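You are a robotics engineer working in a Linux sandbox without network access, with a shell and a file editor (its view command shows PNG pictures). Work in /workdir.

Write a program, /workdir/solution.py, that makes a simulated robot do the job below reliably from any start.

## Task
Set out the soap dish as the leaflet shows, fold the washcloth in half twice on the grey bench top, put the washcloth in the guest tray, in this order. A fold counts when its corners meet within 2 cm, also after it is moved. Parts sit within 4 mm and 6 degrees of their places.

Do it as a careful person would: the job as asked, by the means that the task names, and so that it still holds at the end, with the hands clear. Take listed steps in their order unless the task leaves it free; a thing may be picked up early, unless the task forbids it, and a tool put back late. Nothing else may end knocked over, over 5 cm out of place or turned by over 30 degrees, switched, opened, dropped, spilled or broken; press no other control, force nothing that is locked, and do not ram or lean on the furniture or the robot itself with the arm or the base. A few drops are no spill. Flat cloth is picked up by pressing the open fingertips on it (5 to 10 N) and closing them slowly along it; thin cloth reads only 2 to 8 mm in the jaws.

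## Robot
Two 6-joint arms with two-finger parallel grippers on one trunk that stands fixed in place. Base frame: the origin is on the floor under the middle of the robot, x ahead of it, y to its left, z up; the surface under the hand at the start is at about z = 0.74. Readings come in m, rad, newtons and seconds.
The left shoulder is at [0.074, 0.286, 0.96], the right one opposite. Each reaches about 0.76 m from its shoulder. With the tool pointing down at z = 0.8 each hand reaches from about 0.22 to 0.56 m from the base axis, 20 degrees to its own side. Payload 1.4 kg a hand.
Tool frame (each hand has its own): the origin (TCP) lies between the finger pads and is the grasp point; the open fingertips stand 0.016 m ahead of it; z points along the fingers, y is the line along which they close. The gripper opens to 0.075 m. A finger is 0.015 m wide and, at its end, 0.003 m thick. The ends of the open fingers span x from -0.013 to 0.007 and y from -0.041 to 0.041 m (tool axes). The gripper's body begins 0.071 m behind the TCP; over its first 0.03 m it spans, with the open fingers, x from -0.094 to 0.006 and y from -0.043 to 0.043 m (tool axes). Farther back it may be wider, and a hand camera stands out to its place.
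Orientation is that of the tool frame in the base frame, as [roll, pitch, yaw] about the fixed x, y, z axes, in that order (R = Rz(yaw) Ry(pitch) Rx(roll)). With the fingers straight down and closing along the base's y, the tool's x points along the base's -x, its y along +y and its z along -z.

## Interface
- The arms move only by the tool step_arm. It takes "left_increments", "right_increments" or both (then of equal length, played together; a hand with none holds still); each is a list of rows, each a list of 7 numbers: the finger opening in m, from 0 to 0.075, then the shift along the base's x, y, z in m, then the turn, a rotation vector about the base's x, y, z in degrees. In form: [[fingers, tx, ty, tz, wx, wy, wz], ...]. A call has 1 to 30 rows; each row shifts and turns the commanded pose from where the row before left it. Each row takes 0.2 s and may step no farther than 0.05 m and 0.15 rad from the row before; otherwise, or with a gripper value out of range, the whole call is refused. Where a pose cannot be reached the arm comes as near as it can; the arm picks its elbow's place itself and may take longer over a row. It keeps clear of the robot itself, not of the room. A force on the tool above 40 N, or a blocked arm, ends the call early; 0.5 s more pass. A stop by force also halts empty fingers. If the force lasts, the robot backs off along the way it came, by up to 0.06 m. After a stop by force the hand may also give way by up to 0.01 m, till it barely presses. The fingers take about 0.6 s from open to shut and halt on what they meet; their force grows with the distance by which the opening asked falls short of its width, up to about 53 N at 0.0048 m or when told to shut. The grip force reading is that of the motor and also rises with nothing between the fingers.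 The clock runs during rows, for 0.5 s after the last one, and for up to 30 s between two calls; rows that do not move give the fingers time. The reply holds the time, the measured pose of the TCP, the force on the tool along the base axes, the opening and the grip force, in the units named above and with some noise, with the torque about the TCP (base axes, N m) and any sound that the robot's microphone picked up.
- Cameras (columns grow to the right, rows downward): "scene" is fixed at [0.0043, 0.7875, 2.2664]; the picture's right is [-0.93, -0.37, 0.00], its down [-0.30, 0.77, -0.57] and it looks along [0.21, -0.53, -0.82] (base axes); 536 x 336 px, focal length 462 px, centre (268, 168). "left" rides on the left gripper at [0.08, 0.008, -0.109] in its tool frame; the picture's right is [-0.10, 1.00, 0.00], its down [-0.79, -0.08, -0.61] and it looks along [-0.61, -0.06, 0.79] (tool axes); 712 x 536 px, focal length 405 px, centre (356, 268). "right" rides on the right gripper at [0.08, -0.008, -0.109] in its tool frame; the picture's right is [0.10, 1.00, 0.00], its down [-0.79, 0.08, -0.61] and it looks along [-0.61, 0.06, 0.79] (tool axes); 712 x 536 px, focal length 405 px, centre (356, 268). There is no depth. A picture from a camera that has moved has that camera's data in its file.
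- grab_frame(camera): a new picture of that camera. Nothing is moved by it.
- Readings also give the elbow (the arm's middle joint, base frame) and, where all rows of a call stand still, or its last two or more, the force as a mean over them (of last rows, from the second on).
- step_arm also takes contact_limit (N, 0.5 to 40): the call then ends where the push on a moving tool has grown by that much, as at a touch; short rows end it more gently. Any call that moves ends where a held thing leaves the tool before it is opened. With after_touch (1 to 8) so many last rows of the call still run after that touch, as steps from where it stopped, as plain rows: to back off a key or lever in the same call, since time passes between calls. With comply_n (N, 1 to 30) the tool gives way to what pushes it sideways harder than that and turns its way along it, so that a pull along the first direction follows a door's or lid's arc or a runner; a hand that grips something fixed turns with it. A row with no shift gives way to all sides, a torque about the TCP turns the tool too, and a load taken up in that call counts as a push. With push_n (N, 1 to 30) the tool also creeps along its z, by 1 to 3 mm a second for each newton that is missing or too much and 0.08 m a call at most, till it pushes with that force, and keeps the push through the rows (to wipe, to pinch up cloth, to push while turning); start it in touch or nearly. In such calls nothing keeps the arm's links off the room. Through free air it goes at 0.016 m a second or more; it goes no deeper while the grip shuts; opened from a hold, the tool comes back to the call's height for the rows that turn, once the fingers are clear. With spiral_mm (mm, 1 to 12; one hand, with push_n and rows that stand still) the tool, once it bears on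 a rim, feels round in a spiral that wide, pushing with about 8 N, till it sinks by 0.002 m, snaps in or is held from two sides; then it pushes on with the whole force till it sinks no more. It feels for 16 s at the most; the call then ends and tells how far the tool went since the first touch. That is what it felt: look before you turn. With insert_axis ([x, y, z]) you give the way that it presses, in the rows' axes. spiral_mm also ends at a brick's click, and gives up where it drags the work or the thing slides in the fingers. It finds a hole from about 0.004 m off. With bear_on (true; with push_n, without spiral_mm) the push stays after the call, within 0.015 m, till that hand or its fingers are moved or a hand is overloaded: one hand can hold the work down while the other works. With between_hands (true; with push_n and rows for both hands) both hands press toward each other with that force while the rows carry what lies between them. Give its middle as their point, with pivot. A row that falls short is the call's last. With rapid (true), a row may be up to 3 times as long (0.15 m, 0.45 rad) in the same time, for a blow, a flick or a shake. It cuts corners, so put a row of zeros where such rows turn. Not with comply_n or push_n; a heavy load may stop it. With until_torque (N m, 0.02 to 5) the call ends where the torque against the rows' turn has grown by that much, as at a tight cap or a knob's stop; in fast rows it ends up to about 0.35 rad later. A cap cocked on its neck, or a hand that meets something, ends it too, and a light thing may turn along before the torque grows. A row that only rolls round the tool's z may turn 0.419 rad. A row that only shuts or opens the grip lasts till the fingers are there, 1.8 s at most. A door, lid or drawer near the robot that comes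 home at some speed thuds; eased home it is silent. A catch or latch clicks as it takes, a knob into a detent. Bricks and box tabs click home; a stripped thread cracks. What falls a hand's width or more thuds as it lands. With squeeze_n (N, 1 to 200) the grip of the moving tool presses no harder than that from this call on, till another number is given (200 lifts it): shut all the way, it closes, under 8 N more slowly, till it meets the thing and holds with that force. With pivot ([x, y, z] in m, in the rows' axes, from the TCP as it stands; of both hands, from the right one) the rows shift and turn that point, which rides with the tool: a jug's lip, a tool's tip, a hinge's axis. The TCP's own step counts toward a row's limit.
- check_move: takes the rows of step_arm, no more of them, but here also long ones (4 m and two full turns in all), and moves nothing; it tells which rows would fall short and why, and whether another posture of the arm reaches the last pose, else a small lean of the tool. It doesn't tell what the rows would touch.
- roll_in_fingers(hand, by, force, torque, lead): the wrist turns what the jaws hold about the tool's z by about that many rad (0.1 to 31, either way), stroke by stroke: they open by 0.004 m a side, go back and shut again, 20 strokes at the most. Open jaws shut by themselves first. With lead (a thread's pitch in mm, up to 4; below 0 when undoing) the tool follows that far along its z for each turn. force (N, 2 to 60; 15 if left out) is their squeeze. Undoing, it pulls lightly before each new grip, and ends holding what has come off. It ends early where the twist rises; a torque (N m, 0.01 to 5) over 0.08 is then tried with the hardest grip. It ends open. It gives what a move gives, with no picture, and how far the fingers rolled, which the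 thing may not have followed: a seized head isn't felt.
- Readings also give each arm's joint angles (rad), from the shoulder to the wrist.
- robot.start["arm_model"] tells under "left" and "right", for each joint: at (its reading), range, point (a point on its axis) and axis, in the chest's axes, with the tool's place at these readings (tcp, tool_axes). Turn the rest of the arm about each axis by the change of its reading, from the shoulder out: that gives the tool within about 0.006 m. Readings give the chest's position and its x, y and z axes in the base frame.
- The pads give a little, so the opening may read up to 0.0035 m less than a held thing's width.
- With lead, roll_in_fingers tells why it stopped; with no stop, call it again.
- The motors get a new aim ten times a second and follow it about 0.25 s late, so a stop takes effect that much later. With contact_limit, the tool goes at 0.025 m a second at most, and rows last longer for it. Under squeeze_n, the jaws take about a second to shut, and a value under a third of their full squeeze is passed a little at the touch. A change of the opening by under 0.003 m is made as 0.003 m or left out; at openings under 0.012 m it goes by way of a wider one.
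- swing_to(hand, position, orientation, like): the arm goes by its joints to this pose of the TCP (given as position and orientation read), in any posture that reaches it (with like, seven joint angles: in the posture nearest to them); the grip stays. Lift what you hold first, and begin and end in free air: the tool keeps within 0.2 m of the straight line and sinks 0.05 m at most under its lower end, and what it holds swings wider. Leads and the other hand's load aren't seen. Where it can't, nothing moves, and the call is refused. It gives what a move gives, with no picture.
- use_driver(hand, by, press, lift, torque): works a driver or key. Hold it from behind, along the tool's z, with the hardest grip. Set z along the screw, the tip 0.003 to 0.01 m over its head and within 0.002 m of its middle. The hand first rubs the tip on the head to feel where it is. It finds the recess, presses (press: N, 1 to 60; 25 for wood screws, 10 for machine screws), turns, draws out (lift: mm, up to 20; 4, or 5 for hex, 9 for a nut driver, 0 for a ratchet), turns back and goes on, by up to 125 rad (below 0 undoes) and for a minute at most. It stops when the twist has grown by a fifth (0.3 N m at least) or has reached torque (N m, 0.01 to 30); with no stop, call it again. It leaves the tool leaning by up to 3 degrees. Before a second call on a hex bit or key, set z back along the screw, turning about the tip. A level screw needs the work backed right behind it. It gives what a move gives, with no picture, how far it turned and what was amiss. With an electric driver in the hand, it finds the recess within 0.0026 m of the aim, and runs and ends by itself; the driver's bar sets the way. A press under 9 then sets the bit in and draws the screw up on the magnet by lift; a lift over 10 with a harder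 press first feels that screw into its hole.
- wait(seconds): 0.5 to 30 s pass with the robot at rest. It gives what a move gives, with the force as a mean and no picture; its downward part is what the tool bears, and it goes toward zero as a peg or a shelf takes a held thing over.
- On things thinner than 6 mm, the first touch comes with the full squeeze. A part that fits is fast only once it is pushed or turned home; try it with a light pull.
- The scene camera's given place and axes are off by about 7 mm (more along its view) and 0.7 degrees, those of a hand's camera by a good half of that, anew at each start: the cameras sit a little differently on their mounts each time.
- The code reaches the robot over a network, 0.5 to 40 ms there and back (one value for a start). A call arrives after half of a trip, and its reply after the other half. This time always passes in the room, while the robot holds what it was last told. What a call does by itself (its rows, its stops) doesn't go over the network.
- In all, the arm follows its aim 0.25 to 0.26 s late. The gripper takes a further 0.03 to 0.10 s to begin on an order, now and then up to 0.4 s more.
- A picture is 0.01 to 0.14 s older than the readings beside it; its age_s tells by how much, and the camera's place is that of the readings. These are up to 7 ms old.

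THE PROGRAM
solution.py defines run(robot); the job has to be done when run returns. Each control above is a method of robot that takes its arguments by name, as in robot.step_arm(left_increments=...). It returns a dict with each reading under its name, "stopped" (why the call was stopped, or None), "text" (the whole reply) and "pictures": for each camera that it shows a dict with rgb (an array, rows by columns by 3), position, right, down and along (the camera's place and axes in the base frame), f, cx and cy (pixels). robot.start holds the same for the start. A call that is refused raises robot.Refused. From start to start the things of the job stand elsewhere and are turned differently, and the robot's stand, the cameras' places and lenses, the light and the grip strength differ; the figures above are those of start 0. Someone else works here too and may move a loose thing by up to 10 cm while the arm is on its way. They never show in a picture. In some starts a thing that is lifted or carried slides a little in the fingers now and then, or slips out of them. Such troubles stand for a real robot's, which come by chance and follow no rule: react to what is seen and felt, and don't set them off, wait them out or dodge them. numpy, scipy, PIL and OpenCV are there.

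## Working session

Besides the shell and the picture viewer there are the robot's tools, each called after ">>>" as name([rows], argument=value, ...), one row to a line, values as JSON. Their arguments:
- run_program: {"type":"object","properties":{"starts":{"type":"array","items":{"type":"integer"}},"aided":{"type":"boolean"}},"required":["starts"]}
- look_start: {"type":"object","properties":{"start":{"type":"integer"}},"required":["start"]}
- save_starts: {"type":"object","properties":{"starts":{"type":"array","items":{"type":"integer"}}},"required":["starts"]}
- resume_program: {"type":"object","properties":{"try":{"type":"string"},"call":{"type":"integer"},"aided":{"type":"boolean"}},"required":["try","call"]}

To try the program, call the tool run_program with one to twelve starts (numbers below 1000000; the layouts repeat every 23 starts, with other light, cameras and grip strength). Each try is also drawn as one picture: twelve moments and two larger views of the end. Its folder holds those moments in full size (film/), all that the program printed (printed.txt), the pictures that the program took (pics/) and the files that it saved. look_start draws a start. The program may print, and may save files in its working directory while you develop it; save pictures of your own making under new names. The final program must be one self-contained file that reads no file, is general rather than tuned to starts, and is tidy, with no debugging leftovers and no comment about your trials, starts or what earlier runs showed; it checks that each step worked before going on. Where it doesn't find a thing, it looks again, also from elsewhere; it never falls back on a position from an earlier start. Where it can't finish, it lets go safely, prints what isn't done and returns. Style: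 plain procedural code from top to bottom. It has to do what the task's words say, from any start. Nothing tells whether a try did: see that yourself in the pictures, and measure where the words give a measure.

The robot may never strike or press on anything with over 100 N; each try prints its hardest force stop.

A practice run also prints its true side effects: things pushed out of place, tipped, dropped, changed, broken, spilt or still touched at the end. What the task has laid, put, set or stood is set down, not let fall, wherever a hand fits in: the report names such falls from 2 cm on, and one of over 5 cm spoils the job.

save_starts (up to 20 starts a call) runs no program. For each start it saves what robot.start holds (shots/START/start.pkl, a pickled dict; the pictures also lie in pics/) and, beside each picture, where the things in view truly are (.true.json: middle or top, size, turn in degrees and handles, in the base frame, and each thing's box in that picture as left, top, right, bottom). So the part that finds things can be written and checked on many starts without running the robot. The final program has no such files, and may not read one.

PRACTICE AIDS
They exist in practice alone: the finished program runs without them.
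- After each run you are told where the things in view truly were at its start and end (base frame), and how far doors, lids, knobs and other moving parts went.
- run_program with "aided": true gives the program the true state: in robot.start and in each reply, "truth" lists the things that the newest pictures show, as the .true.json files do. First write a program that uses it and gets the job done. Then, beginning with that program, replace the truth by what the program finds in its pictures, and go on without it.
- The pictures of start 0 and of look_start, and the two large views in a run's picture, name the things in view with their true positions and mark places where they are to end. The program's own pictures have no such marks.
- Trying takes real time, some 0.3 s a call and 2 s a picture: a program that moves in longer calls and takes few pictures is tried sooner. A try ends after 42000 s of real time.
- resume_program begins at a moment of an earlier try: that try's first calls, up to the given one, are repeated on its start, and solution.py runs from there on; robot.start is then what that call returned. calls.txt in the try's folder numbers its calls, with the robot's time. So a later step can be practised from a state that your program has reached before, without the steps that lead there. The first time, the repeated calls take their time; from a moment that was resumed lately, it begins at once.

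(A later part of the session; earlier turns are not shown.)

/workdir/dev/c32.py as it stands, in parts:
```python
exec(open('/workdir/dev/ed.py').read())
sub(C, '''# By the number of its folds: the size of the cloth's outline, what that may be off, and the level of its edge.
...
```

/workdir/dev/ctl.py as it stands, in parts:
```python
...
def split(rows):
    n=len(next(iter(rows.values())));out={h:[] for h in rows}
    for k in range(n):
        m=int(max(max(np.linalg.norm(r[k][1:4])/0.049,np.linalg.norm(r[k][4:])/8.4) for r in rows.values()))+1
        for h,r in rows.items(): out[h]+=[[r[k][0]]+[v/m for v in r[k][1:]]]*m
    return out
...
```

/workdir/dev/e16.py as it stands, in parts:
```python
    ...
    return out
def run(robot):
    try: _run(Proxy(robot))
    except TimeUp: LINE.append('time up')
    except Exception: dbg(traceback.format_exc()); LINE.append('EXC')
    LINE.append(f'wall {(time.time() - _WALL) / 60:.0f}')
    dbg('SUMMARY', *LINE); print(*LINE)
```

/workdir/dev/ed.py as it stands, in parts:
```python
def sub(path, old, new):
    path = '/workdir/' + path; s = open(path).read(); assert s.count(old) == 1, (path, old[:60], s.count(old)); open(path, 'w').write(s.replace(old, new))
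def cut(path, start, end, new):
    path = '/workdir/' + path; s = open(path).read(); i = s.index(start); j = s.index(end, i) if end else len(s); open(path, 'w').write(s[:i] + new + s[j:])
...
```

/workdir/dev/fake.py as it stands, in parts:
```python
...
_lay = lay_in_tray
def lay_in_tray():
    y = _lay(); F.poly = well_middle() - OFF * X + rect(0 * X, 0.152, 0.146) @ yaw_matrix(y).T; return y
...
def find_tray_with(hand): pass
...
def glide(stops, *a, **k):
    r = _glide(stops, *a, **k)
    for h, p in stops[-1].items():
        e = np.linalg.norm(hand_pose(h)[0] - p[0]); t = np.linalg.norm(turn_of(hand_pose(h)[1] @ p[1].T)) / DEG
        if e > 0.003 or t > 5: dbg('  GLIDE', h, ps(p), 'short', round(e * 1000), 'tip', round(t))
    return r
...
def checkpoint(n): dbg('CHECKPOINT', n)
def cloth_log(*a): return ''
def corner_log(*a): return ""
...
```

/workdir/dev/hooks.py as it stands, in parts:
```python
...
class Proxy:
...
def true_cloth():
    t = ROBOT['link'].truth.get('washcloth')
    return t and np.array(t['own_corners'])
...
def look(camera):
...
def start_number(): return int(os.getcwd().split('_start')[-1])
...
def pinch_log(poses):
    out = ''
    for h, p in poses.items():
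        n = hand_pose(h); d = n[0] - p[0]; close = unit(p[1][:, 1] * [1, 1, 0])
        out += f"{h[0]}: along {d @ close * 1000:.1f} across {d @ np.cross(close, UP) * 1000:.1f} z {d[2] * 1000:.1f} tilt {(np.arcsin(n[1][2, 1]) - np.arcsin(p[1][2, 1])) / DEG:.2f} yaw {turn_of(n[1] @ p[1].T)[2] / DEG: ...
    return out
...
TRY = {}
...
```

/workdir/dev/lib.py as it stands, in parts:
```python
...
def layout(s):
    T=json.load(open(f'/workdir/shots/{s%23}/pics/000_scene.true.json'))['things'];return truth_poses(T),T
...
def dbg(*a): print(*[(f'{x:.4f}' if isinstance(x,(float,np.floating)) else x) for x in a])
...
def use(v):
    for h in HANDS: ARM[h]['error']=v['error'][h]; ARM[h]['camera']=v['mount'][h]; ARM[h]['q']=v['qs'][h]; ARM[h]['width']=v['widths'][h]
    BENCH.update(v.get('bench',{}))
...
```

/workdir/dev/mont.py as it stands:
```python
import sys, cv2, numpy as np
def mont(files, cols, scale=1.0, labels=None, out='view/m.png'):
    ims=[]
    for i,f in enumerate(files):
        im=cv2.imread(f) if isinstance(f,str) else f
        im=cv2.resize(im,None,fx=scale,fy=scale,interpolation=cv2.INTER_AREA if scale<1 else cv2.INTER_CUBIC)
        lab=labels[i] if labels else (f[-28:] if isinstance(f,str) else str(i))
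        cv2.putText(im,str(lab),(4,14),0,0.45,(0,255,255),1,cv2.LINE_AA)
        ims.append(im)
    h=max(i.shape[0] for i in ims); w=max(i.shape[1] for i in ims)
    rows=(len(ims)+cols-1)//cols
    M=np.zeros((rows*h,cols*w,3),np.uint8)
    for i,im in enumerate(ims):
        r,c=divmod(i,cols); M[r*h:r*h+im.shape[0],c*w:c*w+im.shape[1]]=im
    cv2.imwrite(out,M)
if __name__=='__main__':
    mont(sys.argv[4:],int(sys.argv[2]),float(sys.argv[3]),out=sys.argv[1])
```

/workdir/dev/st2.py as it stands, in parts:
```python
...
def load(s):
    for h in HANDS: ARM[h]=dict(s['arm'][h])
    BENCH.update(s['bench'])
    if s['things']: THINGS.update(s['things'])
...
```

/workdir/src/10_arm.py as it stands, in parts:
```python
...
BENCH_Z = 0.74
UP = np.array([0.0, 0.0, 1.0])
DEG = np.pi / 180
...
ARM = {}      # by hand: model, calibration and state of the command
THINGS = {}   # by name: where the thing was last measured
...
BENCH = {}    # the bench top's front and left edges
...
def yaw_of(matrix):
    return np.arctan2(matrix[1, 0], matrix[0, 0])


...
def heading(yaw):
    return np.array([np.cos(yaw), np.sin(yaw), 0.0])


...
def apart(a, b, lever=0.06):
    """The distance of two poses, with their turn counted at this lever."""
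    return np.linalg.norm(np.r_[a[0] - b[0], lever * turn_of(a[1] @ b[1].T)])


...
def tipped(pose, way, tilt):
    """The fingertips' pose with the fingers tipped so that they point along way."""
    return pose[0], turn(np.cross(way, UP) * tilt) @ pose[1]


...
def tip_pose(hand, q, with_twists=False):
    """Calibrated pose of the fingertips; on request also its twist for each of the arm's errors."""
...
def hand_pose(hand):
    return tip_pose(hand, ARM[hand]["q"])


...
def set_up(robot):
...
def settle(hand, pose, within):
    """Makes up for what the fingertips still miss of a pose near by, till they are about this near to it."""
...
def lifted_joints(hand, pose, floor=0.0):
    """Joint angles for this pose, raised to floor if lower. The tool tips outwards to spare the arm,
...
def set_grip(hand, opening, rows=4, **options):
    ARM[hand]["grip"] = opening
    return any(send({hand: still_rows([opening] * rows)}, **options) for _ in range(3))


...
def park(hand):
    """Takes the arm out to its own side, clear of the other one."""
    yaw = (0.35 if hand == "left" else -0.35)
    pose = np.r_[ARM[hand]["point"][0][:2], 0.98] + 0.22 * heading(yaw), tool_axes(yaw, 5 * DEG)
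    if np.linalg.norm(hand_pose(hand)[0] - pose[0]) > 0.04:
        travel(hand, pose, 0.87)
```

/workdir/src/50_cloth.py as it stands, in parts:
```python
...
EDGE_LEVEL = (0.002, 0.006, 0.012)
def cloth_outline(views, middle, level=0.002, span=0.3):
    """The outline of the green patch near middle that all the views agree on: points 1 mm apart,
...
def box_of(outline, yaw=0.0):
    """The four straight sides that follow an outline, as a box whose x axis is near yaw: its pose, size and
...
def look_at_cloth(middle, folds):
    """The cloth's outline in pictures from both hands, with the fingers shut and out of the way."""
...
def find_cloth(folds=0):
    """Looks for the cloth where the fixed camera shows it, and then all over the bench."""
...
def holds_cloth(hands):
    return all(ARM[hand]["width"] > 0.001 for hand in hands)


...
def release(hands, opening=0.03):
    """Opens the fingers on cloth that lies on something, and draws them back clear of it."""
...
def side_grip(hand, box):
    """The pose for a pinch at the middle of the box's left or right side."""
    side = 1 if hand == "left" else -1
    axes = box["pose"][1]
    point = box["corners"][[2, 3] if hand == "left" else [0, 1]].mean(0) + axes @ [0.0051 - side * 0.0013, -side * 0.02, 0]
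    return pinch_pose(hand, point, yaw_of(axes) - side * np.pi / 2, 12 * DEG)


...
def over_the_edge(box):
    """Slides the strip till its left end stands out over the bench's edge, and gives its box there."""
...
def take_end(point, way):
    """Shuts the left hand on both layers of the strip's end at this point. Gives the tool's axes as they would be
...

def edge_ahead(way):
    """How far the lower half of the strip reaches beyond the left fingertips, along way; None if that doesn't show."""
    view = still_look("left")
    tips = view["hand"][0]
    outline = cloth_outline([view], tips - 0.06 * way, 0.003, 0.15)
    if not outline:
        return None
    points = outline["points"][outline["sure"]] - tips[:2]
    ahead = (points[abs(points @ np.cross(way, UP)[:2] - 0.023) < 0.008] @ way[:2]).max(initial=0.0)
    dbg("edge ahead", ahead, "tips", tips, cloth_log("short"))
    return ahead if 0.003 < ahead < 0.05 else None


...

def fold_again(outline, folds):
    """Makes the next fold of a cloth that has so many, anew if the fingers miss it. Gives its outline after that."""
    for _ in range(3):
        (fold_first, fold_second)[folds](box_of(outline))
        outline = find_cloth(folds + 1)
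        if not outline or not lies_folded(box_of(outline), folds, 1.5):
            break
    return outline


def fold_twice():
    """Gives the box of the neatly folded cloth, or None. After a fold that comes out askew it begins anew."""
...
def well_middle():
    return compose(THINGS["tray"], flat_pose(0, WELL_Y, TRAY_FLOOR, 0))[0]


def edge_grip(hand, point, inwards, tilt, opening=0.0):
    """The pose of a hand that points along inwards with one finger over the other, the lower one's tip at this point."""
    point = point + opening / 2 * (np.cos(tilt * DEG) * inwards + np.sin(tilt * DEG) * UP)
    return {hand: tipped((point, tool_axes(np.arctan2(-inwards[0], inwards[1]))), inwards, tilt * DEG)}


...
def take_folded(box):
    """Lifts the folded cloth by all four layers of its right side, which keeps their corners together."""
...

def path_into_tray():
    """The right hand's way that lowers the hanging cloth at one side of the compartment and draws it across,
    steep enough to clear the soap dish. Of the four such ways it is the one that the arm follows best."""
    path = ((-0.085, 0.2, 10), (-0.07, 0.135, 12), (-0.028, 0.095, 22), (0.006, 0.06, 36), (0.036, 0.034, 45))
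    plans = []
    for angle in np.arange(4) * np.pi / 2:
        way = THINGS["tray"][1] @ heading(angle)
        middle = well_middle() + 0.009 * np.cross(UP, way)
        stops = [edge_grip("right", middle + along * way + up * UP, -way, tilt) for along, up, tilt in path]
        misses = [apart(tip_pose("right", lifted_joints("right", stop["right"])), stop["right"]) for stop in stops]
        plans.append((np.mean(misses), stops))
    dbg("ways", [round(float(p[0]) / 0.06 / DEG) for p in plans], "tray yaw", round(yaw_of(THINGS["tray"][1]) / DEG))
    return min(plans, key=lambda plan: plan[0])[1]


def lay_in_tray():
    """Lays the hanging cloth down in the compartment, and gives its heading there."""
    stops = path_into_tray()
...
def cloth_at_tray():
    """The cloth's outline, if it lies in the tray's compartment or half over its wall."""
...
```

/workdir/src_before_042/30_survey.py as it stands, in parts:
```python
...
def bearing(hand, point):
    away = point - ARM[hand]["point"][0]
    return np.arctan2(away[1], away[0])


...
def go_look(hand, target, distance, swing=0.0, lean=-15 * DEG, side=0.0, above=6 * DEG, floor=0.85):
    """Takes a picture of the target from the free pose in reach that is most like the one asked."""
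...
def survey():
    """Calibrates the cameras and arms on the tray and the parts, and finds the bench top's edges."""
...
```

```bash
cd /workdir/dev; cat > f6.py <<'E'
from lib import *
import re,ast
for d in sorted(glob.glob(f'/workdir/runs/04[12]_start*')):
    L=open(d+'/dbg.txt').read().split('\n'); rows={}
    for l in L:
        m=re.match(r'\[(\d+)\] CLOTH (gripped|short|down|look 2) (\[\[.*?\]\])',l)
        if m and m[2] not in rows: rows[m[2]]=(int(m[1]),np.array(ast.literal_eval(m[3])))
        m=re.match(r'\[(\d+)\] box near .*corners (.*)',l)
        if m and 'gripped' not in rows: bc=np.array(ast.literal_eval(m[2]))
        if 'CHECKPOINT quarter' in l: break
    if 'look 2' not in rows or 'gripped' not in rows: continue
    arm,vs=pickle.load(open(d+'/views.pkl','rb')); ARM.update(arm)
    o=np.argsort(rows['look 2'][1][:,2])
    def tips(n):
        v=[v for v in vs if v['n']<=n][-1]; use(v); p=tip_pose('left',v['qs']['left']); return (p[0]*1000).round().astype(int)
    g=rows['gripped'][1][o]; s=rows.get('short',rows['down'])[1][o]; f=rows['look 2'][1][o]
    tg,ts=tips(rows['gripped'][0]),tips(rows.get('short',rows['down'])[0])
    print(d[-12:],f"box-true R {bc[1,0]-g[:2,0].max()} L {bc[2,0]-g[2:,0].max()} | grip dist {g[2:,0].max()-tg[0]} -> {s[2:,0].max()-ts[0]} | lower moved x {s[:2,0].max()-g[:2,0].max()} y {s[0,1]-g[0,1]} | tips-lower {s[:2,0].max()-ts[0]} | down dx {s[2:,0].max()-s[:2,0].max()} final dx {f[2:,0].max()-f[:2,0].max()} | grip depth {g[2:,1].tolist()-tg[1]} tips {tg} | yaw {np.arctan2(-(bc[2]-bc[1])[0],(bc[2]-bc[1])[1])/DEG:.1f}")
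E
python3 f6.py
```

```text
/041_start70 box-true R 4 L 10 | grip dist 48 -> 41 | lower moved x 0 y -2 | tips-lower 55 | down dx -14 final dx -7 | grip depth [14 16] tips [420 257 751] | yaw -1.4
/041_start72 box-true R 6 L 11 | grip dist 44 -> 45 | lower moved x 1 y -9 | tips-lower 51 | down dx -6 final dx -5 | grip depth [21 20] tips [420 305 748] | yaw -0.6
/041_start74 box-true R -3 L 4 | grip dist 51 -> 53 | lower moved x -2 y -12 | tips-lower 53 | down dx 0 final dx -32 | grip depth [25 26] tips [428 400 750] | yaw -1.4
/041_start76 box-true R 14 L 22 | grip dist 38 -> 39 | lower moved x -2 y -10 | tips-lower 37 | down dx 2 final dx 4 | grip depth [26 23] tips [412 352 751] | yaw -0.4
/041_start77 box-true R 0 L 8 | grip dist 47 -> 51 | lower moved x -5 y -18 | tips-lower 52 | down dx -1 final dx -2 | grip depth [-256   14] tips [418 314 754] | yaw -0.6
/041_start79 box-true R 4 L 12 | grip dist 49 -> 48 | lower moved x -2 y -7 | tips-lower 50 | down dx -2 final dx 1 | grip depth [22 20] tips [417 303 750] | yaw -1.4
/041_start80 box-true R -6 L -1 | grip dist 60 -> 60 | lower moved x -6 y -279 | tips-lower 58 | down dx 2 final dx -12 | grip depth [-256    7] tips [422 256 748] | yaw -1.2
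/041_start83 box-true R -2 L 3 | grip dist 62 -> 56 | lower moved x -3 y -8 | tips-lower 58 | down dx -2 final dx -14 | grip depth [ 6 22] tips [408 307 748] | yaw -1.0
/041_start85 box-true R -13 L 0 | grip dist 55 -> 59 | lower moved x -3 y -12 | tips-lower 66 | down dx -7 final dx -5 | grip depth [20 27] tips [423 350 755] | yaw -1.6
/041_start87 box-true R -4 L 2 | grip dist 56 -> 53 | lower moved x -1 y -8 | tips-lower 61 | down dx -8 final dx -6 | grip depth [11 10] tips [423 312 748] | yaw -1.6
/041_start89 box-true R -4 L 4 | grip dist 53 -> 46 | lower moved x 0 y -4 | tips-lower 62 | down dx -16 final dx -10 | grip depth [15 12] tips [424 307 752] | yaw -2.0
042_start101 box-true R -2 L 5 | grip dist 45 -> 48 | lower moved x -2 y -7 | tips-lower 47 | down dx 1 final dx 4 | grip depth [18 20] tips [429 403 753] | yaw -0.4
042_start104 box-true R 5 L 5 | grip dist 43 -> 40 | lower moved x -5 y -9 | tips-lower 38 | down dx 2 final dx 5 | grip depth [6 6] tips [434 365 754] | yaw -1.2
042_start105 box-true R -1 L 1 | grip dist 47 -> 42 | lower moved x -1 y -6 | tips-lower 48 | down dx -6 final dx -1 | grip depth [ 7 11] tips [428 260 752] | yaw -1.2
042_start107 box-true R 6 L 8 | grip dist 40 -> 38 | lower moved x -3 y -8 | tips-lower 42 | down dx -4 final dx 2 | grip depth [9 8] tips [424 263 752] | yaw -0.6
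042_start109 box-true R -9 L -4 | grip dist 51 -> 47 | lower moved x 3 y -9 | tips-lower 61 | down dx -14 final dx -10 | grip depth [ 4 12] tips [424 262 751] | yaw -0.6
042_start111 box-true R -1 L 2 | grip dist 44 -> 43 | lower moved x 0 y -2 | tips-lower 50 | down dx -7 final dx -8 | grip depth [16 13] tips [435 357 755] | yaw -1.4
042_start114 box-true R -12 L -4 | grip dist 55 -> 55 | lower moved x -3 y -13 | tips-lower 55 | down dx 0 final dx -1 | grip depth [10  8] tips [428 411 749] | yaw -1.2
/042_start90 box-true R 4 L 7 | grip dist 46 -> 41 | lower moved x -2 y -4 | tips-lower 43 | down dx -2 final dx 2 | grip depth [14 14] tips [427 356 747] | yaw -0.8
/042_start92 box-true R 12 L 16 | grip dist 39 -> 38 | lower moved x -4 y -8 | tips-lower 37 | down dx 1 final dx 7 | grip depth [13 12] tips [422 306 749] | yaw -0.8
/042_start94 box-true R 10 L 17 | grip dist 31 -> 30 | lower moved x -1 y -2 | tips-lower 41 | down dx -11 final dx -11 | grip depth [15 14] tips [433 300 752] | yaw -2.4
/042_start98 box-true R 6 L 12 | grip dist 35 -> 34 | lower moved x -1 y -11 | tips-lower 43 | down dx -9 final dx -6 | grip depth [10 20] tips [426 355 751] | yaw 0.8
```

```bash
cd /workdir; grep -A42 "^def look_pose\|^def go_look" src/30_survey.py src/20_see.py -h | head -90; grep -n "BOX 1\|box near" runs/042_start98/dbg.txt | head -8 | cut -c1-220; cat dev/ed.py
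```

```text
def go_look(hand, target, distance, swing=0.0, lean=-15 * DEG, side=0.0, above=6 * DEG, floor=0.85):
    """Takes a picture of the target from the free pose in reach that is most like the one asked."""
    park(OTHER[hand])
    costs, poses = [], []
    for farther in (0, -0.03, 0.04, 0.08, 0.13, 0.2, 0.3):
        for share in (1, 0.75, 0.5, 0.25, 0):
            for more in np.arange(-20, 56, 5) * DEG:
                axes = tool_axes(bearing(hand, target) + swing * share, lean + more, side * share)
                pose = view_pose(hand, target, distance + farther, axes, above)
                if pose[0][2] >= floor and 0.16 < pose[0][0] < 0.57 and -27 * DEG < lean + more < 35 * DEG:
                    costs.append((farther / 0.06) ** 2 + ((1 - share) / 0.4) ** 2 + (more / (15 * DEG)) ** 2)
                    poses.append(pose)
    if not poses:
        return None
    costs = np.where(joints_for(hand, poses)[1] > 0.03, costs, np.inf)
    if np.isinf(costs.min()):
        return None
    travel(hand, poses[costs.argmin()], 0.86)
    return still_look(hand)


def still_look(hand):
    """A picture from the hand's camera once the arm has come to rest."""
    for _ in range(3):
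        before = hand_pose(hand)
        set_grip(hand, ARM[hand]["grip"], 1)
        if miss(hand, before) < 0.0005:
            break
    return look(hand)


def nearest_hand(point):
    return min(HANDS, key=lambda hand: np.linalg.norm((point - ARM[hand]["point"][0])[:2]))


def turned_like(pose, model):
    """The pose or its half turn, whichever is more like the model."""
    return pose if pose[1][:, 0] @ model[1][:, 0] > 0 else compose(pose, flat_pose(0, 0, 0, np.pi))


def measure(view, name, guess, radius=0.05):
    """Measures a thing that stands upright within radius of the guess; None if it doesn't show there."""
    if view is None:
343:[453] box near (0.4485 0.0479 0.7400 | 0.8) size [280. 276.] stray 7 gaps [57. 80.  2.  8.] corners [[313, -82], [595, -98], [582, 190], [303, 182]]
344:[456] box near (0.4492 0.0536 0.7400 | -1.2) size [278. 275.] stray 8 gaps [ 4.  7. 64. 61.] corners [[309, -76], [589, -92], [587, 187], [311, 195]]
356:[488] BOX 1 (0.3972 0.0522 0.7400 | 1.9) size [141. 280.] stray 7 gaps [2. 8. 5. 0.] corners [[327, -89], [473, -86], [462, 197], [327, 187]] 0.5328 
359:[493] box near (0.3982 0.0498 0.7400 | 0.7) size [141. 284.] stray 8 gaps [6. 7. 5. 4.] corners [[323, -98], [474, -87], [464, 190], [332, 194]]
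362:[504] box near (0.4034 0.2289 0.7400 | 0.8) size [144. 286.] stray 7 gaps [5. 8. 7. 1.] corners [[327, 82], [477, 90], [473, 373], [336, 370]]
382:[555] box near (0.4131 0.1375 0.7400 | -7.6) size [159. 141.] stray 5 gaps [14.  2.  1.  4.] corners [[318, 75], [482, 61], [503, 201], [349, 212]]
383:[559] box near (0.4101 0.1355 0.7400 | -7.9) size [153. 140.] stray 4 gaps [4. 2. 4. 5.] corners [[322, 75], [474, 58], [499, 197], [346, 212]]
def sub(path, old, new):
    path = '/workdir/' + path; s = open(path).read(); assert s.count(old) == 1, (path, old[:60], s.count(old)); open(path, 'w').write(s.replace(old, new))
def cut(path, start, end, new):
    path = '/workdir/' + path; s = open(path).read(); i = s.index(start); j = s.index(end, i) if end else len(s); open(path, 'w').write(s[:i] + new + s[j:])
A, S, V, P, C = 'src/10_arm.py', 'src/20_see.py', 'src/30_survey.py', 'src/40_parts.py', 'src/50_cloth.py'
```

```bash
cd /workdir; grep -v "^\[[0-9]*\] \(fit\|cal\)" runs/042_start96/dbg.txt | awk '/CHECKPOINT dish/{f=1} f' | cut -c1-200 | head -90
```

```text
[133] CHECKPOINT dish call 133 cpu 22.1176
[133] WALL 9 sim 222.7000
[133] plan rest [(inf, 'right', -20, None), (inf, 'left', -20, '(0.2800 -0.2800 0.7400 | 0.0)'), (inf, 'right', -20, '(0.2800 -0.2800 0.7400 | 0.0)')]
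[133] draws [(6.6, 'left', [-0.11, 0.008], np.True_), (14.7, 'left', [-0.022, 0.045], np.False_), (14.8, 'left', [-0.028, -0.041], np.False_)]
[141] draw rest left [-0.1097  0.0084 -0.    ] (0.7069 0.2286 0.7620 | 85.5) [0.7037 0.2302 0.7531] [ 0.5269 -0.0568 -0.848 ]
[142] drawn (0.5916 0.2399 0.7469 | 85.4)
[175] candidate rest 0.7184 (0.7040 0.1780 0.7400 | 90.0)
[175] candidate rest 0.2713 (0.7040 0.1380 0.7400 | 90.0)
[175] candidate rest 0.2591 (0.7040 0.2180 0.7400 | 90.0)
[175] candidate rest 0.2226 (0.4520 -0.3640 0.7400 | 168.0)
[182] plan rest [(inf, 'right', -20, None), (inf, 'left', -20, '(0.2800 -0.2800 0.7400 | 0.0)'), (inf, 'right', -20, '(0.2800 -0.2800 0.7400 | 0.0)')]
[182] draws [(16.4, 'left', [-0.027, -0.042], np.False_), (24.7, 'left', [-0.023, 0.044], np.False_), (24.9, 'left', [-0.011, 0.049], np.False_)]
[193] draw rest left [-0.0267 -0.0423 -0.    ] (0.7099 0.1636 0.7662 | 85.5) [0.7105 0.1646 0.7673] [ 0.6152 -0.1328 -0.7771]
[194] drawn (0.6899 0.1345 0.7682 | 86.7)
[203] plan rest [(inf, 'right', -20, None), (inf, 'left', -20, '(0.2800 -0.2800 0.7400 | 0.0)'), (inf, 'right', -20, '(0.2800 -0.2800 0.7400 | 0.0)')]
[203] draws [(18.4, 'left', [-0.05, 0.001], np.True_), (18.4, 'left', [-0.025, 0.044], np.False_), (19.8, 'left', [-0.012, 0.048], np.False_)]
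[212] draw rest left [-0.05    0.0005 -0.    ] (0.7341 0.1567 0.7549 | 85.9) [0.7366 0.1554 0.7554] [ 0.7026 -0.1541 -0.6947]
[213] drawn (0.6908 0.1578 0.7571 | 85.7)
[223] found aslant rest (0.6475 0.1581 0.7404 | 89.1) 0.8817
[223] plan rest [(inf, 'right', -20, None), (inf, 'left', -20, '(0.2800 -0.2800 0.7400 | 0.0)'), (inf, 'right', -20, '(0.2800 -0.2800 0.7400 | 0.0)')]
[223] draws [(6.9, 'left', [-0.11, 0.002], np.True_), (14.4, 'left', [-0.012, 0.048], np.False_), (14.8, 'left', [-0.024, 0.044], np.False_)]
[229] draw rest left [-0.11    0.0017  0.0012] (0.6921 0.1626 0.7514 | 87.2) [0.6934 0.1611 0.7532] [ 0.5455 -0.123  -0.829 ]
[230] drawn (0.5849 0.1644 0.7522 | 87.1)
[240] plan rest [(inf, 'right', -20, None), (4.1, 'left', 5, '(0.3000 -0.1000 0.7400 | 30.0)'), (inf, 'right', -20, '(0.2800 -0.2800 0.7400 | 0.0)')]
[244] take rest (0.5433 0.1674 0.7412 | 92.2) hand (0.5409 0.1626 0.7928 | -88.0)
[252] take rest (0.5430 0.1663 0.7425 | 92.1) hand (0.5420 0.1676 0.7730 | -87.9)
[255] grip at [-0.7386  0.5184 -0.8416] 0.0013
[256] width 0.0466
[259] held rest [ 0.2134 -0.4115 -1.8669] [-0.2138  0.3505  0.0386]
[263] held rest [ 0.2182 -0.097  -0.1494] [-0.1902 -0.3189 -0.0488]
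[264] set on bench 0.0002
[266] plan rest [(0.2, 'right', 5, None)]
[271] take rest (0.3031 -0.0968 0.7387 | -149.9) hand (0.2975 -0.1031 0.7949 | -150.3)
[275] take rest (0.3034 -0.0963 0.7398 | -149.7) hand (0.3026 -0.0959 0.7716 | -149.8)
[276] grip at [-0.0697  0.1824 -0.5706] 0.0007
[277] width 0.0466
[280] held rest [ 0.2897 -0.4039 -0.6435] [-1.0122  0.7533 -0.6129]
[281] STOP stopped in row 13 (right hand): the held thing left the tool; the commanded pose is now the measured one ["right joints allow a turn about the tool's z of: [3.142, -1.047]"]
[323] candidate rest 0.5939 (0.3600 -0.2400 0.7400 | 72.0)
[323] candidate rest 0.3899 (0.3760 -0.2020 0.7400 | 66.0)
[323] candidate rest 0.2279 (0.3460 -0.2780 0.7400 | 66.0)
[323] candidate rest 0.2134 (0.4460 -0.3620 0.7400 | 168.0)
[347] candidate rest 0.6195 (0.3640 -0.2320 0.7400 | 78.0)
[347] candidate rest 0.3383 (0.3820 -0.1960 0.7400 | 60.0)
[347] candidate rest 0.2986 (0.3580 -0.2720 0.7400 | 90.0)
[347] candidate rest 0.2296 (0.5820 -0.3900 0.7400 | 168.0)
[371] candidate rest 0.6012 (0.3600 -0.2400 0.7400 | 72.0)
[371] candidate rest 0.3806 (0.3740 -0.2020 0.7400 | 66.0)
[371] candidate rest 0.3578 (0.3500 -0.2800 0.7400 | 78.0)
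[371] candidate rest 0.2101 (0.5380 -0.4280 0.7400 | 18.0)
[380] found aslant rest (0.3551 -0.2377 0.7583 | 76.1) 1.3348
[380] plan rest [(0.2, 'right', 5, None)]
[394] found aslant rest (0.3554 -0.2384 0.7621 | 76.2) 1.7936
[394] plan rest [(0.2, 'right', 5, None)]
[414] found aslant rest (0.3535 -0.2423 0.7585 | 75.4) 13.1081
[414] plan rest [(0.2, 'right', 5, None)]
[428] found aslant rest (0.3555 -0.2383 0.7493 | 75.9) 3.3167
[428] plan rest [(0.2, 'right', 5, None)]
[444] found aslant rest (0.3539 -0.2431 0.7566 | 76.6) 12.7554
[444] plan rest [(0.2, 'right', 5, None)]
[459] found aslant rest (0.3552 -0.2383 0.7622 | 76.1) 1.2972
[459] plan rest [(0.2, 'right', 5, None)]
[473] found aslant rest (0.3554 -0.2387 0.7499 | 76.0) 2.9814
[474] SUMMARY wall 36
```

```bash
cd /workdir; cp -r src src_before_043; python3 - <<'E'
exec(open('/workdir/dev/ed.py').read())
sub(C,"axes @ [0.0051 - side * 0.0013,","axes @ [0.0073 - side * 0.0013,")
cut(C,"def edge_ahead(way):","def fold_again",'''def far_corner(box, side):
    """The strip's far left (1) or far right (-1) corner, from a close look at it."""
    ahead, outwards = box["pose"][1][:, 0], side * box["pose"][1][:, 1]
    rough = box["corners"][2 if side > 0 else 1]
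    inside = rough - 0.025 * (ahead + outwards)
    view = go_look("left", inside, 0.2, yaw_of(box["pose"][1]) - bearing("left", inside), -12 * DEG, above=12 * DEG)
    outline = view and cloth_outline([view], inside, EDGE_LEVEL[1], 0.15)
    if not outline:
        return rough
    local = (outline["points"][outline["sure"]] - inside[:2]) @ np.c_[ahead, outwards][:2]
    reach = [local[abs(local[:, 1 - axis]) < 0.012, axis].max(initial=0.0) for axis in (0, 1)]
    dbg("far corner", side, rough[:2], (np.array(reach) - 0.025) * 1000, cloth_log("corner"))
    return inside + reach[0] * ahead + reach[1] * outwards if abs(np.array(reach) - 0.025).max() < 0.02 else rough


def fold_second(box):
    """Takes both layers of the strip's end where it stands out over the edge, and lays it on the other end."""
    box = over_the_edge(box)
    if not box:
        return False
    ahead, way = box["pose"][1][:, 0], -box["pose"][1][:, 1]
    last, first = far_corner(box, -1), far_corner(box, 1)
    depth = min(first[1] - BENCH["left"] - 0.003, 0.016)
    upright = take_end(first + depth * way - 0.05 * ahead, way)
    if upright is None:
        return False
    start = hand_pose("left")[0] * [1, 1, 0] + BENCH_Z * UP
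    end = last + (start - first) @ ahead * ahead - (start - first) @ way * way + 0.002 * (ahead - way)
    radius = np.linalg.norm(end - start) / 2

    def at(along, height, tilt):
        return {"left": tipped(((start + end) / 2 + along * (end - start) / 2 + height * radius * UP, upright), -way, tilt * DEG)}

    glide([at(-0.97, 0.25, -45), at(-0.5, 0.72, -15), at(0, 0.85, 10), at(0.5, 0.68, 30), at(0.7, 0.52, 42)], 0.013)
    settle("left", at(0.7, 0.52, 42)["left"], 0.002)
    dbg("mid", pinch_log(at(0.7, 0.52, 42)), first, last, start, end, look("left") and "", cloth_log("mid"))
    glide([at(*TRY.get("arc", (0.82, 0.38, 45))), at(1, 0.15, 50)], 0.01)
    dbg("end down", pinch_log(at(1, 0.15, 50)), look("left") and "", cloth_log("down"))
    held = holds_cloth(["left"])
    release(["left"], 0.022)
    set_grip("left", 0.05, 3)
    return held


''')
cut(C,"def path_into_tray():","def lay_in_tray",'''def path_into_tray():
    """The right hand's way that lowers the hanging cloth at one side of the compartment and draws it across.
    The layers stay as they lie once they touch down, so the fingers are as level by then as the soap dish allows.
    Of the four such ways it is the one that the arm follows best."""
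    path = ((-0.06, 0.2, 10), (-0.05, 0.15, 64), (-0.05, 0.112, 64), (-0.008, 0.068, 64), (0.022, 0.046, 50), (0.04, 0.026, 42))
    plans = []
    for angle in np.arange(4) * np.pi / 2:
        way = THINGS["tray"][1] @ heading(angle)
        middle = well_middle() + 0.009 * np.cross(UP, way)
        stops = [edge_grip("right", middle + along * way + up * UP, -way, tilt) for along, up, tilt in path]
        misses = [apart(tip_pose("right", lifted_joints("right", stop["right"])), stop["right"]) for stop in stops]
        plans.append((np.mean(misses), stops))
    dbg("ways", [round(float(p[0]) / 0.06 / DEG) for p in plans], "tray yaw", round(yaw_of(THINGS["tray"][1]) / DEG))
    return min(plans, key=lambda plan: plan[0])[1]


''')
E
cat > dev/e17.py <<'E'
exec(open('/workdir/dev/e16.py').read().split('def run(robot)')[0])
CAP = 80 * 60
def corner_looks(box, level=0.0):
    ARM['right']['grip'] = 0.0
    c = np.r_[true_cloth().mean(0)[:2], BENCH_Z + 0.012]
    go_look('right', c, 0.18, 0.0, -15 * DEG, above=12 * DEG); dbg('LOOK top')
    go_look('right', c, 0.18, 1.2, 10 * DEG, above=6 * DEG, floor=0.8); dbg('LOOK side')
def lay_on_bench(box, T):
    way = -Y; middle = np.r_[0.405, np.clip(box['pose'][0][1], 0.03, 0.12), BENCH_Z] + 0.009 * np.cross(UP, way)
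    path = ((-0.06, 0.2, 10), (-0.05, 0.15, T), (-0.05, 0.112, T), (-0.008, 0.068, T), (0.022, 0.046, 50), (0.04, 0.026, 42))
    stops = [edge_grip("right", middle + along * way + up * UP, -way, tilt) for along, up, tilt in path]
    dbg('misses', [round(apart(tip_pose("right", lifted_joints("right", s["right"])), s["right"]) / 0.06 / DEG) for s in stops])
    glide(stops[:1], 0.016, rest=3)
    glide(stops[1:], 0.011)
    dbg("laid", pinch_log(stops[-1]), look('right') and '', corner_log("laid"))
    release(["right"], 0.03)
    TRY['AX'] = np.eye(3)
def shift_now():
    look('scene'); c = true_cloth()[TRY['ORDER']] @ TRY['AX'] * 1000
    xy = max(np.linalg.norm((a - b)[:2]) for a in c for b in c)
    return f"s{(c[2, 1] + c[3, 1] - c[0, 1] - c[1, 1]) / 2:.0f},x{(c[2, 0] + c[3, 0] - c[0, 0] - c[1, 0]) / 2:.0f},i{(c[1, 0] + c[2, 0] - c[0, 0] - c[3, 0]) / 2:.0f}={xy:.0f}"
STARTS = [115, 116, 117, 118, 119, 120, 121, 122, 123, 124, 125, 126]
def experiment(robot):
    set_up(robot); k = STARTS.index(start_number())
    TRY['arc'] = (0.82, 0.38, 45) if k % 2 == 0 else (0.98, 0.36, 48); LINE.append('arc' + 'LH'[k % 2])
    survey(); checkpoint('survey')
    box = fold_twice()
    if not box: return
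    LINE.append(shift_now()); corner_looks(box)
    for T in ((64, 80) if k // 2 % 2 == 0 else (80, 64)):
        if not take_folded(box):
            box = box_of(find_cloth(2), 0.0)
            if not take_folded(box): return
        lay_on_bench(box, T); corner_log(f'bench{T}'); LINE.append(f'T{T} ' + shift_now())
        park('right'); box = box_of(look_at_cloth(np.r_[0.405, np.clip(box['pose'][0][1], 0.03, 0.12), BENCH_Z], 2), 0.0)
        corner_looks(box)
    find_tray_with('right')
    if take_folded(box):
        lay_in_tray(); corner_log('stowed'); LINE.append('tray ' + shift_now()); cloth_at_tray(); corner_looks(box)
def run(robot):
    try: experiment(Proxy(robot))
    except TimeUp: LINE.append('time up')
    except Exception: dbg(traceback.format_exc()); LINE.append('EXC')
    LINE.append(f'wall {(time.time() - _WALL) / 60:.0f}')
    dbg('SUMMARY', *LINE); print(*LINE)
E
cat dev/build.py; cat dev/fake.py
```

```text
import sys,glob,re
# usage: build.py            -> final solution.py ;  build.py hook.py -> dev solution.py
src=''.join(open(f).read() for f in sorted(glob.glob('/workdir/src/*.py')))
if len(sys.argv)>1:
    src+='\n\n'+open('/workdir/dev/hooks.py').read()+''.join('\n'+open(f).read() for f in sys.argv[1:] if f!='-')
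else:
    src=''.join(l for l in src.splitlines(True) if not re.match(r'\s*(dbg|checkpoint)\(',l))
compile(src,'solution.py','exec')
open('/workdir/solution.py','w').write(src)
# offline stand-in: exact kinematics, cloth drawn as a polygon that follows a script. usage: fake.py run variant
import sys, os, pickle, glob
os.makedirs('/tmp/fake_start0', exist_ok=True); os.chdir('/tmp/fake_start0')
exec(compile(open('/workdir/solution.py').read(), '/workdir/solution.py', 'exec'))
SHUT = [0.004]
class Fake:
    class Refused(Exception): pass
    def __init__(s, run):
        s.a, t, m, si, b, n, s.truth0 = pickle.load(open(f'/workdir/runs/{run}/state_parts.pkl', 'rb'))
        ARM.update(s.a); s.cmd = {h: chain(h, s.a[h]['q'])[0] for h in HANDS}; s.w = {h: 0.05 for h in HANDS}
        s.pics = pickle.load(open(f'/workdir/shots/{int(run.split("start")[1]) % 23}/start.pkl', 'rb'))['pictures']
        s.t = 0; c = np.array(s.truth0['washcloth']['own_corners']); s.poly = np.array([c[2], c[1], c[1] + [0.02, 0.1, 0], c[3]]); s.start = s.reply(); s.low = 9
    def reply(s):
        r = {'stopped': None, 'text': '', 'time_s': s.t}
        for h in HANDS:
            r.update({h + '_position': s.cmd[h][0].tolist(), h + '_orientation': Rotation.from_matrix(s.cmd[h][1]).as_euler('xyz').tolist(), h + '_grip_width': s.w[h], h + '_contact_force': [0, 0, 0], h + '_joint angles': [0] * 7})
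        r['truth'] = [dict(s.truth0['washcloth'], lies_open=1.0, own_corners=np.tile(s.poly[0], (4, 1)).tolist())]
        return r
    def step_arm(s, **k):
        for h in HANDS:
            rows = k.get(h + '_increments', [])
            assert len(rows) <= 30 and (h + '_increments' not in k or rows)
            for row in rows:
                assert 0 <= row[0] <= 0.075 and np.linalg.norm(row[1:4]) <= 0.05 and np.linalg.norm(row[4:]) * DEG <= 0.15, row
                s.cmd[h] = s.cmd[h][0] + row[1:4], turn(np.array(row[4:]) * DEG) @ s.cmd[h][1]; s.w[h] = max(row[0], SHUT[0])
        if 'left_increments' in k and 'right_increments' in k: assert len(k['left_increments']) == len(k['right_increments'])
        s.t += 0.5 + 0.2 * max(len(k.get(h + '_increments', [])) for h in HANDS)
        return s.reply()
    def grab_frame(s, camera):
        p = dict(s.pics[camera]); im = np.full(p['rgb'].shape, 130, np.uint8)
        pose = compose(hand_pose(camera), ARM[camera]['camera']) if camera in HANDS else camera_pose(p)
        P = np.concatenate([np.linspace(a, b, 20) for a, b in zip(s.poly, np.roll(s.poly, 1, 0))]); P[:, 2] = 0.742
        u = project({'pose': pose, 'f': p['f'], 'centre': np.array([p['cx'], p['cy']]) - 0.5}, P)
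        cv2.fillPoly(im, [np.clip(u, -5000, 5000).round().astype(np.int32)], (60, 130, 90)); p['rgb'] = im
        return s.reply() | {'pictures': {camera: p}}
F = Fake(sys.argv[1]); restore(F, f'/workdir/runs/{sys.argv[1]}/state_parts.pkl')
# no friction in the stand-in
FRICTION[:] = 0; STIFFNESS[:] = 1e5
for h in HANDS: ARM[h]['lead'][:] = 0
ASKEW.update({n: np.zeros(6) for n in PARTS})
def rect(c, sx, sy): return np.array([c + [a * sx / 2, b * sy / 2, 0] for a, b in ((-1, -1), (1, -1), (1, 1), (-1, 1))])
_drape = drape
def drape(ends, way, path):
    r = _drape(ends, way, path); length = 0.25 if path[0][1] > 0.2 else 0.13; c = np.mean([p[0] for p in ends.values()], 0) - way * length / 2
    F.poly = rect(c, 0.275, 0.275) if length > 0.2 else rect(c, 0.139, 0.278)
    return r
_slide = slide
def slide(hand, grip, frame, goal, th):
    _slide(hand, grip, frame, goal, th); T = compose(goal, inverse(frame)); F.poly = T[0] + F.poly @ T[1].T
_fold_second = fold_second
def fold_second(box):
    r = _fold_second(box); F.poly = rect(F.poly.mean(0) - 0.068 * Y, 0.143, 0.136); return r
_lay = lay_in_tray
def lay_in_tray():
    y = _lay(); F.poly = well_middle() - OFF * X + rect(0 * X, 0.152, 0.146) @ yaw_matrix(y).T; return y
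OFF = 0.0
_pc = pinch_corner
def pinch_corner(hand, corner, way):
    r = _pc(hand, corner, way); dbg('  pinch_corner', hand, r, ps(hand_pose(hand))); return r
def find_tray_with(hand): pass
_reply = Fake.reply
def reply(s):
    r = _reply(s); a, b = np.array(r['left_position']), np.array(r['right_position'])
    if max(s.w.values()) <= 0.004 and min(a[2], b[2]) > 1.0 and 0.235 < a[1] - b[1] < 0.3 and abs(a[0] - b[0]) < 0.03 and a[0] < 0.42 and abs(a[2] - b[2]) < 0.02:
        d = (a[1] - b[1] - 0.235) / 2; r['left_position'][1] -= d; r['right_position'][1] += d
    return r
Fake.reply = reply
_glide = glide
def glide(stops, *a, **k):
    r = _glide(stops, *a, **k)
    for h, p in stops[-1].items():
        e = np.linalg.norm(hand_pose(h)[0] - p[0]); t = np.linalg.norm(turn_of(hand_pose(h)[1] @ p[1].T)) / DEG
        if e > 0.003 or t > 5: dbg('  GLIDE', h, ps(p), 'short', round(e * 1000), 'tip', round(t))
    return r
_step = Fake.step_arm
def step_arm(s, **k):
    r = _step(s, **k)
    for h in HANDS:
        c = s.cmd[h][0] + s.cmd[h][1] @ [0.08, 0, -0.109]
        if c[0] < 0.195 and c[2] < 0.878: dbg('  STAND', h, c)
        q = model_joints(h, s.cmd[h][0][None], s.cmd[h][1][None])[0]; w = chain(h, q)[1][3]
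        if w[0] < 0.185 and w[2] < 0.93: dbg('  WRIST', h, w)
    return r
Fake.step_arm = step_arm
def checkpoint(n): dbg('CHECKPOINT', n)
def cloth_log(*a): return ''
def corner_log(*a): return ""
exec(sys.argv[2]); print('time', F.t, 'calls', ROBOT['link'].n, 'cpu', time.process_time())
```

```bash
cd /workdir; python3 dev/build.py - && cd dev && python3 fake.py 032_start61 "SHUT[0]=0.008; print(see_to_cloth())" 2>&1 | tail -5; grep -n "far corner\|mid\|GLIDE\|STAND\|WRIST\|ways" /tmp/fake_start0/dbg.txt | cut -c1-220 | head -20; python3 - <<'E'
from lib import *
for s in range(23):
    p,T=layout(s); c=[t for t in T if t['name']=='washcloth'][0]
    print(s,(s-115)%23+115,' '.join(f"{n[0]}({p[n][0][0]:.2f},{p[n][0][1]:.2f})"+('*' if p[n][0][0]<0.64 and p[n][0][1]>-0.17 else ' ') for n in ('dish','rest','soap') if n in p))
E
grep -h "WALL" ../runs/042_start10[157]/dbg.txt | head -24 | tr '\n' ' '
```

```text
None
time 358.5999999999999 calls 492 cpu 3.909729845
21:[351]   GLIDE left (0.3800 0.1539 1.0400 | 90.0) short 0 tip 5
23:[352]   GLIDE left (0.3800 0.1599 1.0400 | 90.0) short 0 tip 5
25:[353]   GLIDE left (0.3800 0.1659 1.0400 | 90.0) short 0 tip 5
27:[354]   GLIDE left (0.3800 0.1719 1.0400 | 90.0) short 0 tip 5
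29:[355]   GLIDE left (0.3800 0.1779 1.0400 | 90.0) short 0 tip 5
31:[356]   GLIDE left (0.3800 0.1839 1.0400 | 90.0) short 0 tip 5
33:[357]   GLIDE left (0.3800 0.1899 1.0400 | 90.0) short 0 tip 6
35:[360]   GLIDE left (0.5850 0.1899 1.0300 | 90.0) short 0 tip 29
36:[360]   GLIDE right (0.5850 -0.1499 1.0300 | -90.0) short 0 tip 27
57:[418] far corner -1 [0.4691 0.005 ] [-25.       1.0028] 
58:[421] far corner 1 [0.4693 0.2798] [-25.       2.0008] 
61:[427]   GLIDE left (0.4208 0.0591 0.8026 | 173.3) short 0 tip 15
62:[434] mid l: along 38.8 across -38.7 z -103.8 tilt 2.29 yaw 0.0 w 8.0 |  [0.4693 0.2798 0.74  ] [0.4691 0.005  0.74  ] [0.4192 0.2639 0.74  ] [0.421 0.023 0.74 ]  
63:[435]   GLIDE left (0.4210 0.0230 0.7581 | 172.3) short 0 tip 30
65:[438]   GLIDE left (0.3891 -0.0147 0.8181 | 178.0) short 0 tip 6
76:[478]   GLIDE right (0.4048 0.0913 0.9450 | -179.7) short 0 tip 14
78:[479] ways [58, 2, 39, 42] tray yaw 106
79:[481]   GLIDE right (0.6074 -0.3168 0.9450 | 105.9) short 0 tip 12
0 115 d(0.41,0.22)* r(0.56,-0.08)* s(0.64,0.03)*
1 116 d(0.48,0.17)* r(0.63,0.05)* s(0.61,-0.18) 
2 117 d(0.33,0.19)* r(0.61,-0.01)* s(0.55,0.12)*
3 118 d(0.34,0.23)* r(0.63,0.09)* s(0.45,0.21)*
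4 119 d(0.57,-0.04)* r(0.66,0.23)  s(0.31,0.28)*
5 120 d(0.31,0.32)* r(0.62,0.17)* s(0.47,0.34)*
6 121 d(0.36,0.25)* r(0.59,0.10)* s(0.49,0.26)*
7 122 d(0.28,0.26)* r(0.53,0.22)* s(0.55,-0.02)*
8 123 d(0.26,0.22)* r(0.56,0.15)* s(0.39,0.21)*
9 124 d(0.35,0.29)* r(0.60,0.24)* s(0.46,0.31)*
10 125 d(0.39,0.22)* r(0.60,0.12)* s(0.61,-0.03)*
11 126 d(0.34,0.15)* r(0.61,-0.06)* s(0.66,0.12) 
12 127 d(0.27,0.28)* r(0.53,0.02)* s(0.42,0.24)*
13 128 d(0.56,-0.04)* r(0.46,0.15)* s(0.32,0.19)*
14 129 d(0.59,0.12)* r(0.47,0.20)* s(0.61,-0.03)*
15 130 d(0.38,0.15)* r(0.69,0.08)  s(0.51,0.14)*
16 131 d(0.30,0.26)* r(0.53,0.22)* s(0.48,0.05)*
17 132 d(0.44,0.17)* r(0.62,-0.04)* s(0.54,0.14)*
18 133 d(0.54,0.21)* r(0.60,0.08)* s(0.66,-0.05) 
19 134 d(0.42,0.28)* r(0.57,0.13)* s(0.59,-0.04)*
20 135 d(0.53,0.09)* r(0.55,-0.03)* s(0.34,0.22)*
21 136 d(0.39,0.26)* r(0.64,0.20)  s(0.60,0.10)*
22 137 d(0.63,0.34)* r(0.56,0.10)* s(0.32,0.31)*
[83] WALL 6 sim 156.6000 [153] WALL 10 sim 255.5000 [221] WALL 14 sim 354.0000 [285] WALL 18 sim 448.8000 [286] WALL 18 sim 449.5000 [346] WALL 35 sim 576.2000 [384] WALL 40 sim 646.5000 [448] WALL 50 sim 756.3000 [559] WALL 74 sim 954.1000 [84] WALL 7 sim 167.5000 [131] WALL 9 sim 227.6000 [190] WALL 14 sim 319.8000 [284] WALL 18 sim 427.1000 [285] WALL 19 sim 427.8000 [364] WALL 38 sim 594.2000 [407] WALL 44 sim 680.5000 [465] WALL 54 sim 798.3000 [524] WALL 70 sim 913.5000 [84] WALL 6 sim 155.0000 [150] WALL 10 sim 248.7000 [263] WALL 17 sim 428.2000 [328] WALL 21 sim 524.6000 [329] WALL 21 sim 525.4000 [406] WALL 37 sim 694.6000 
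```

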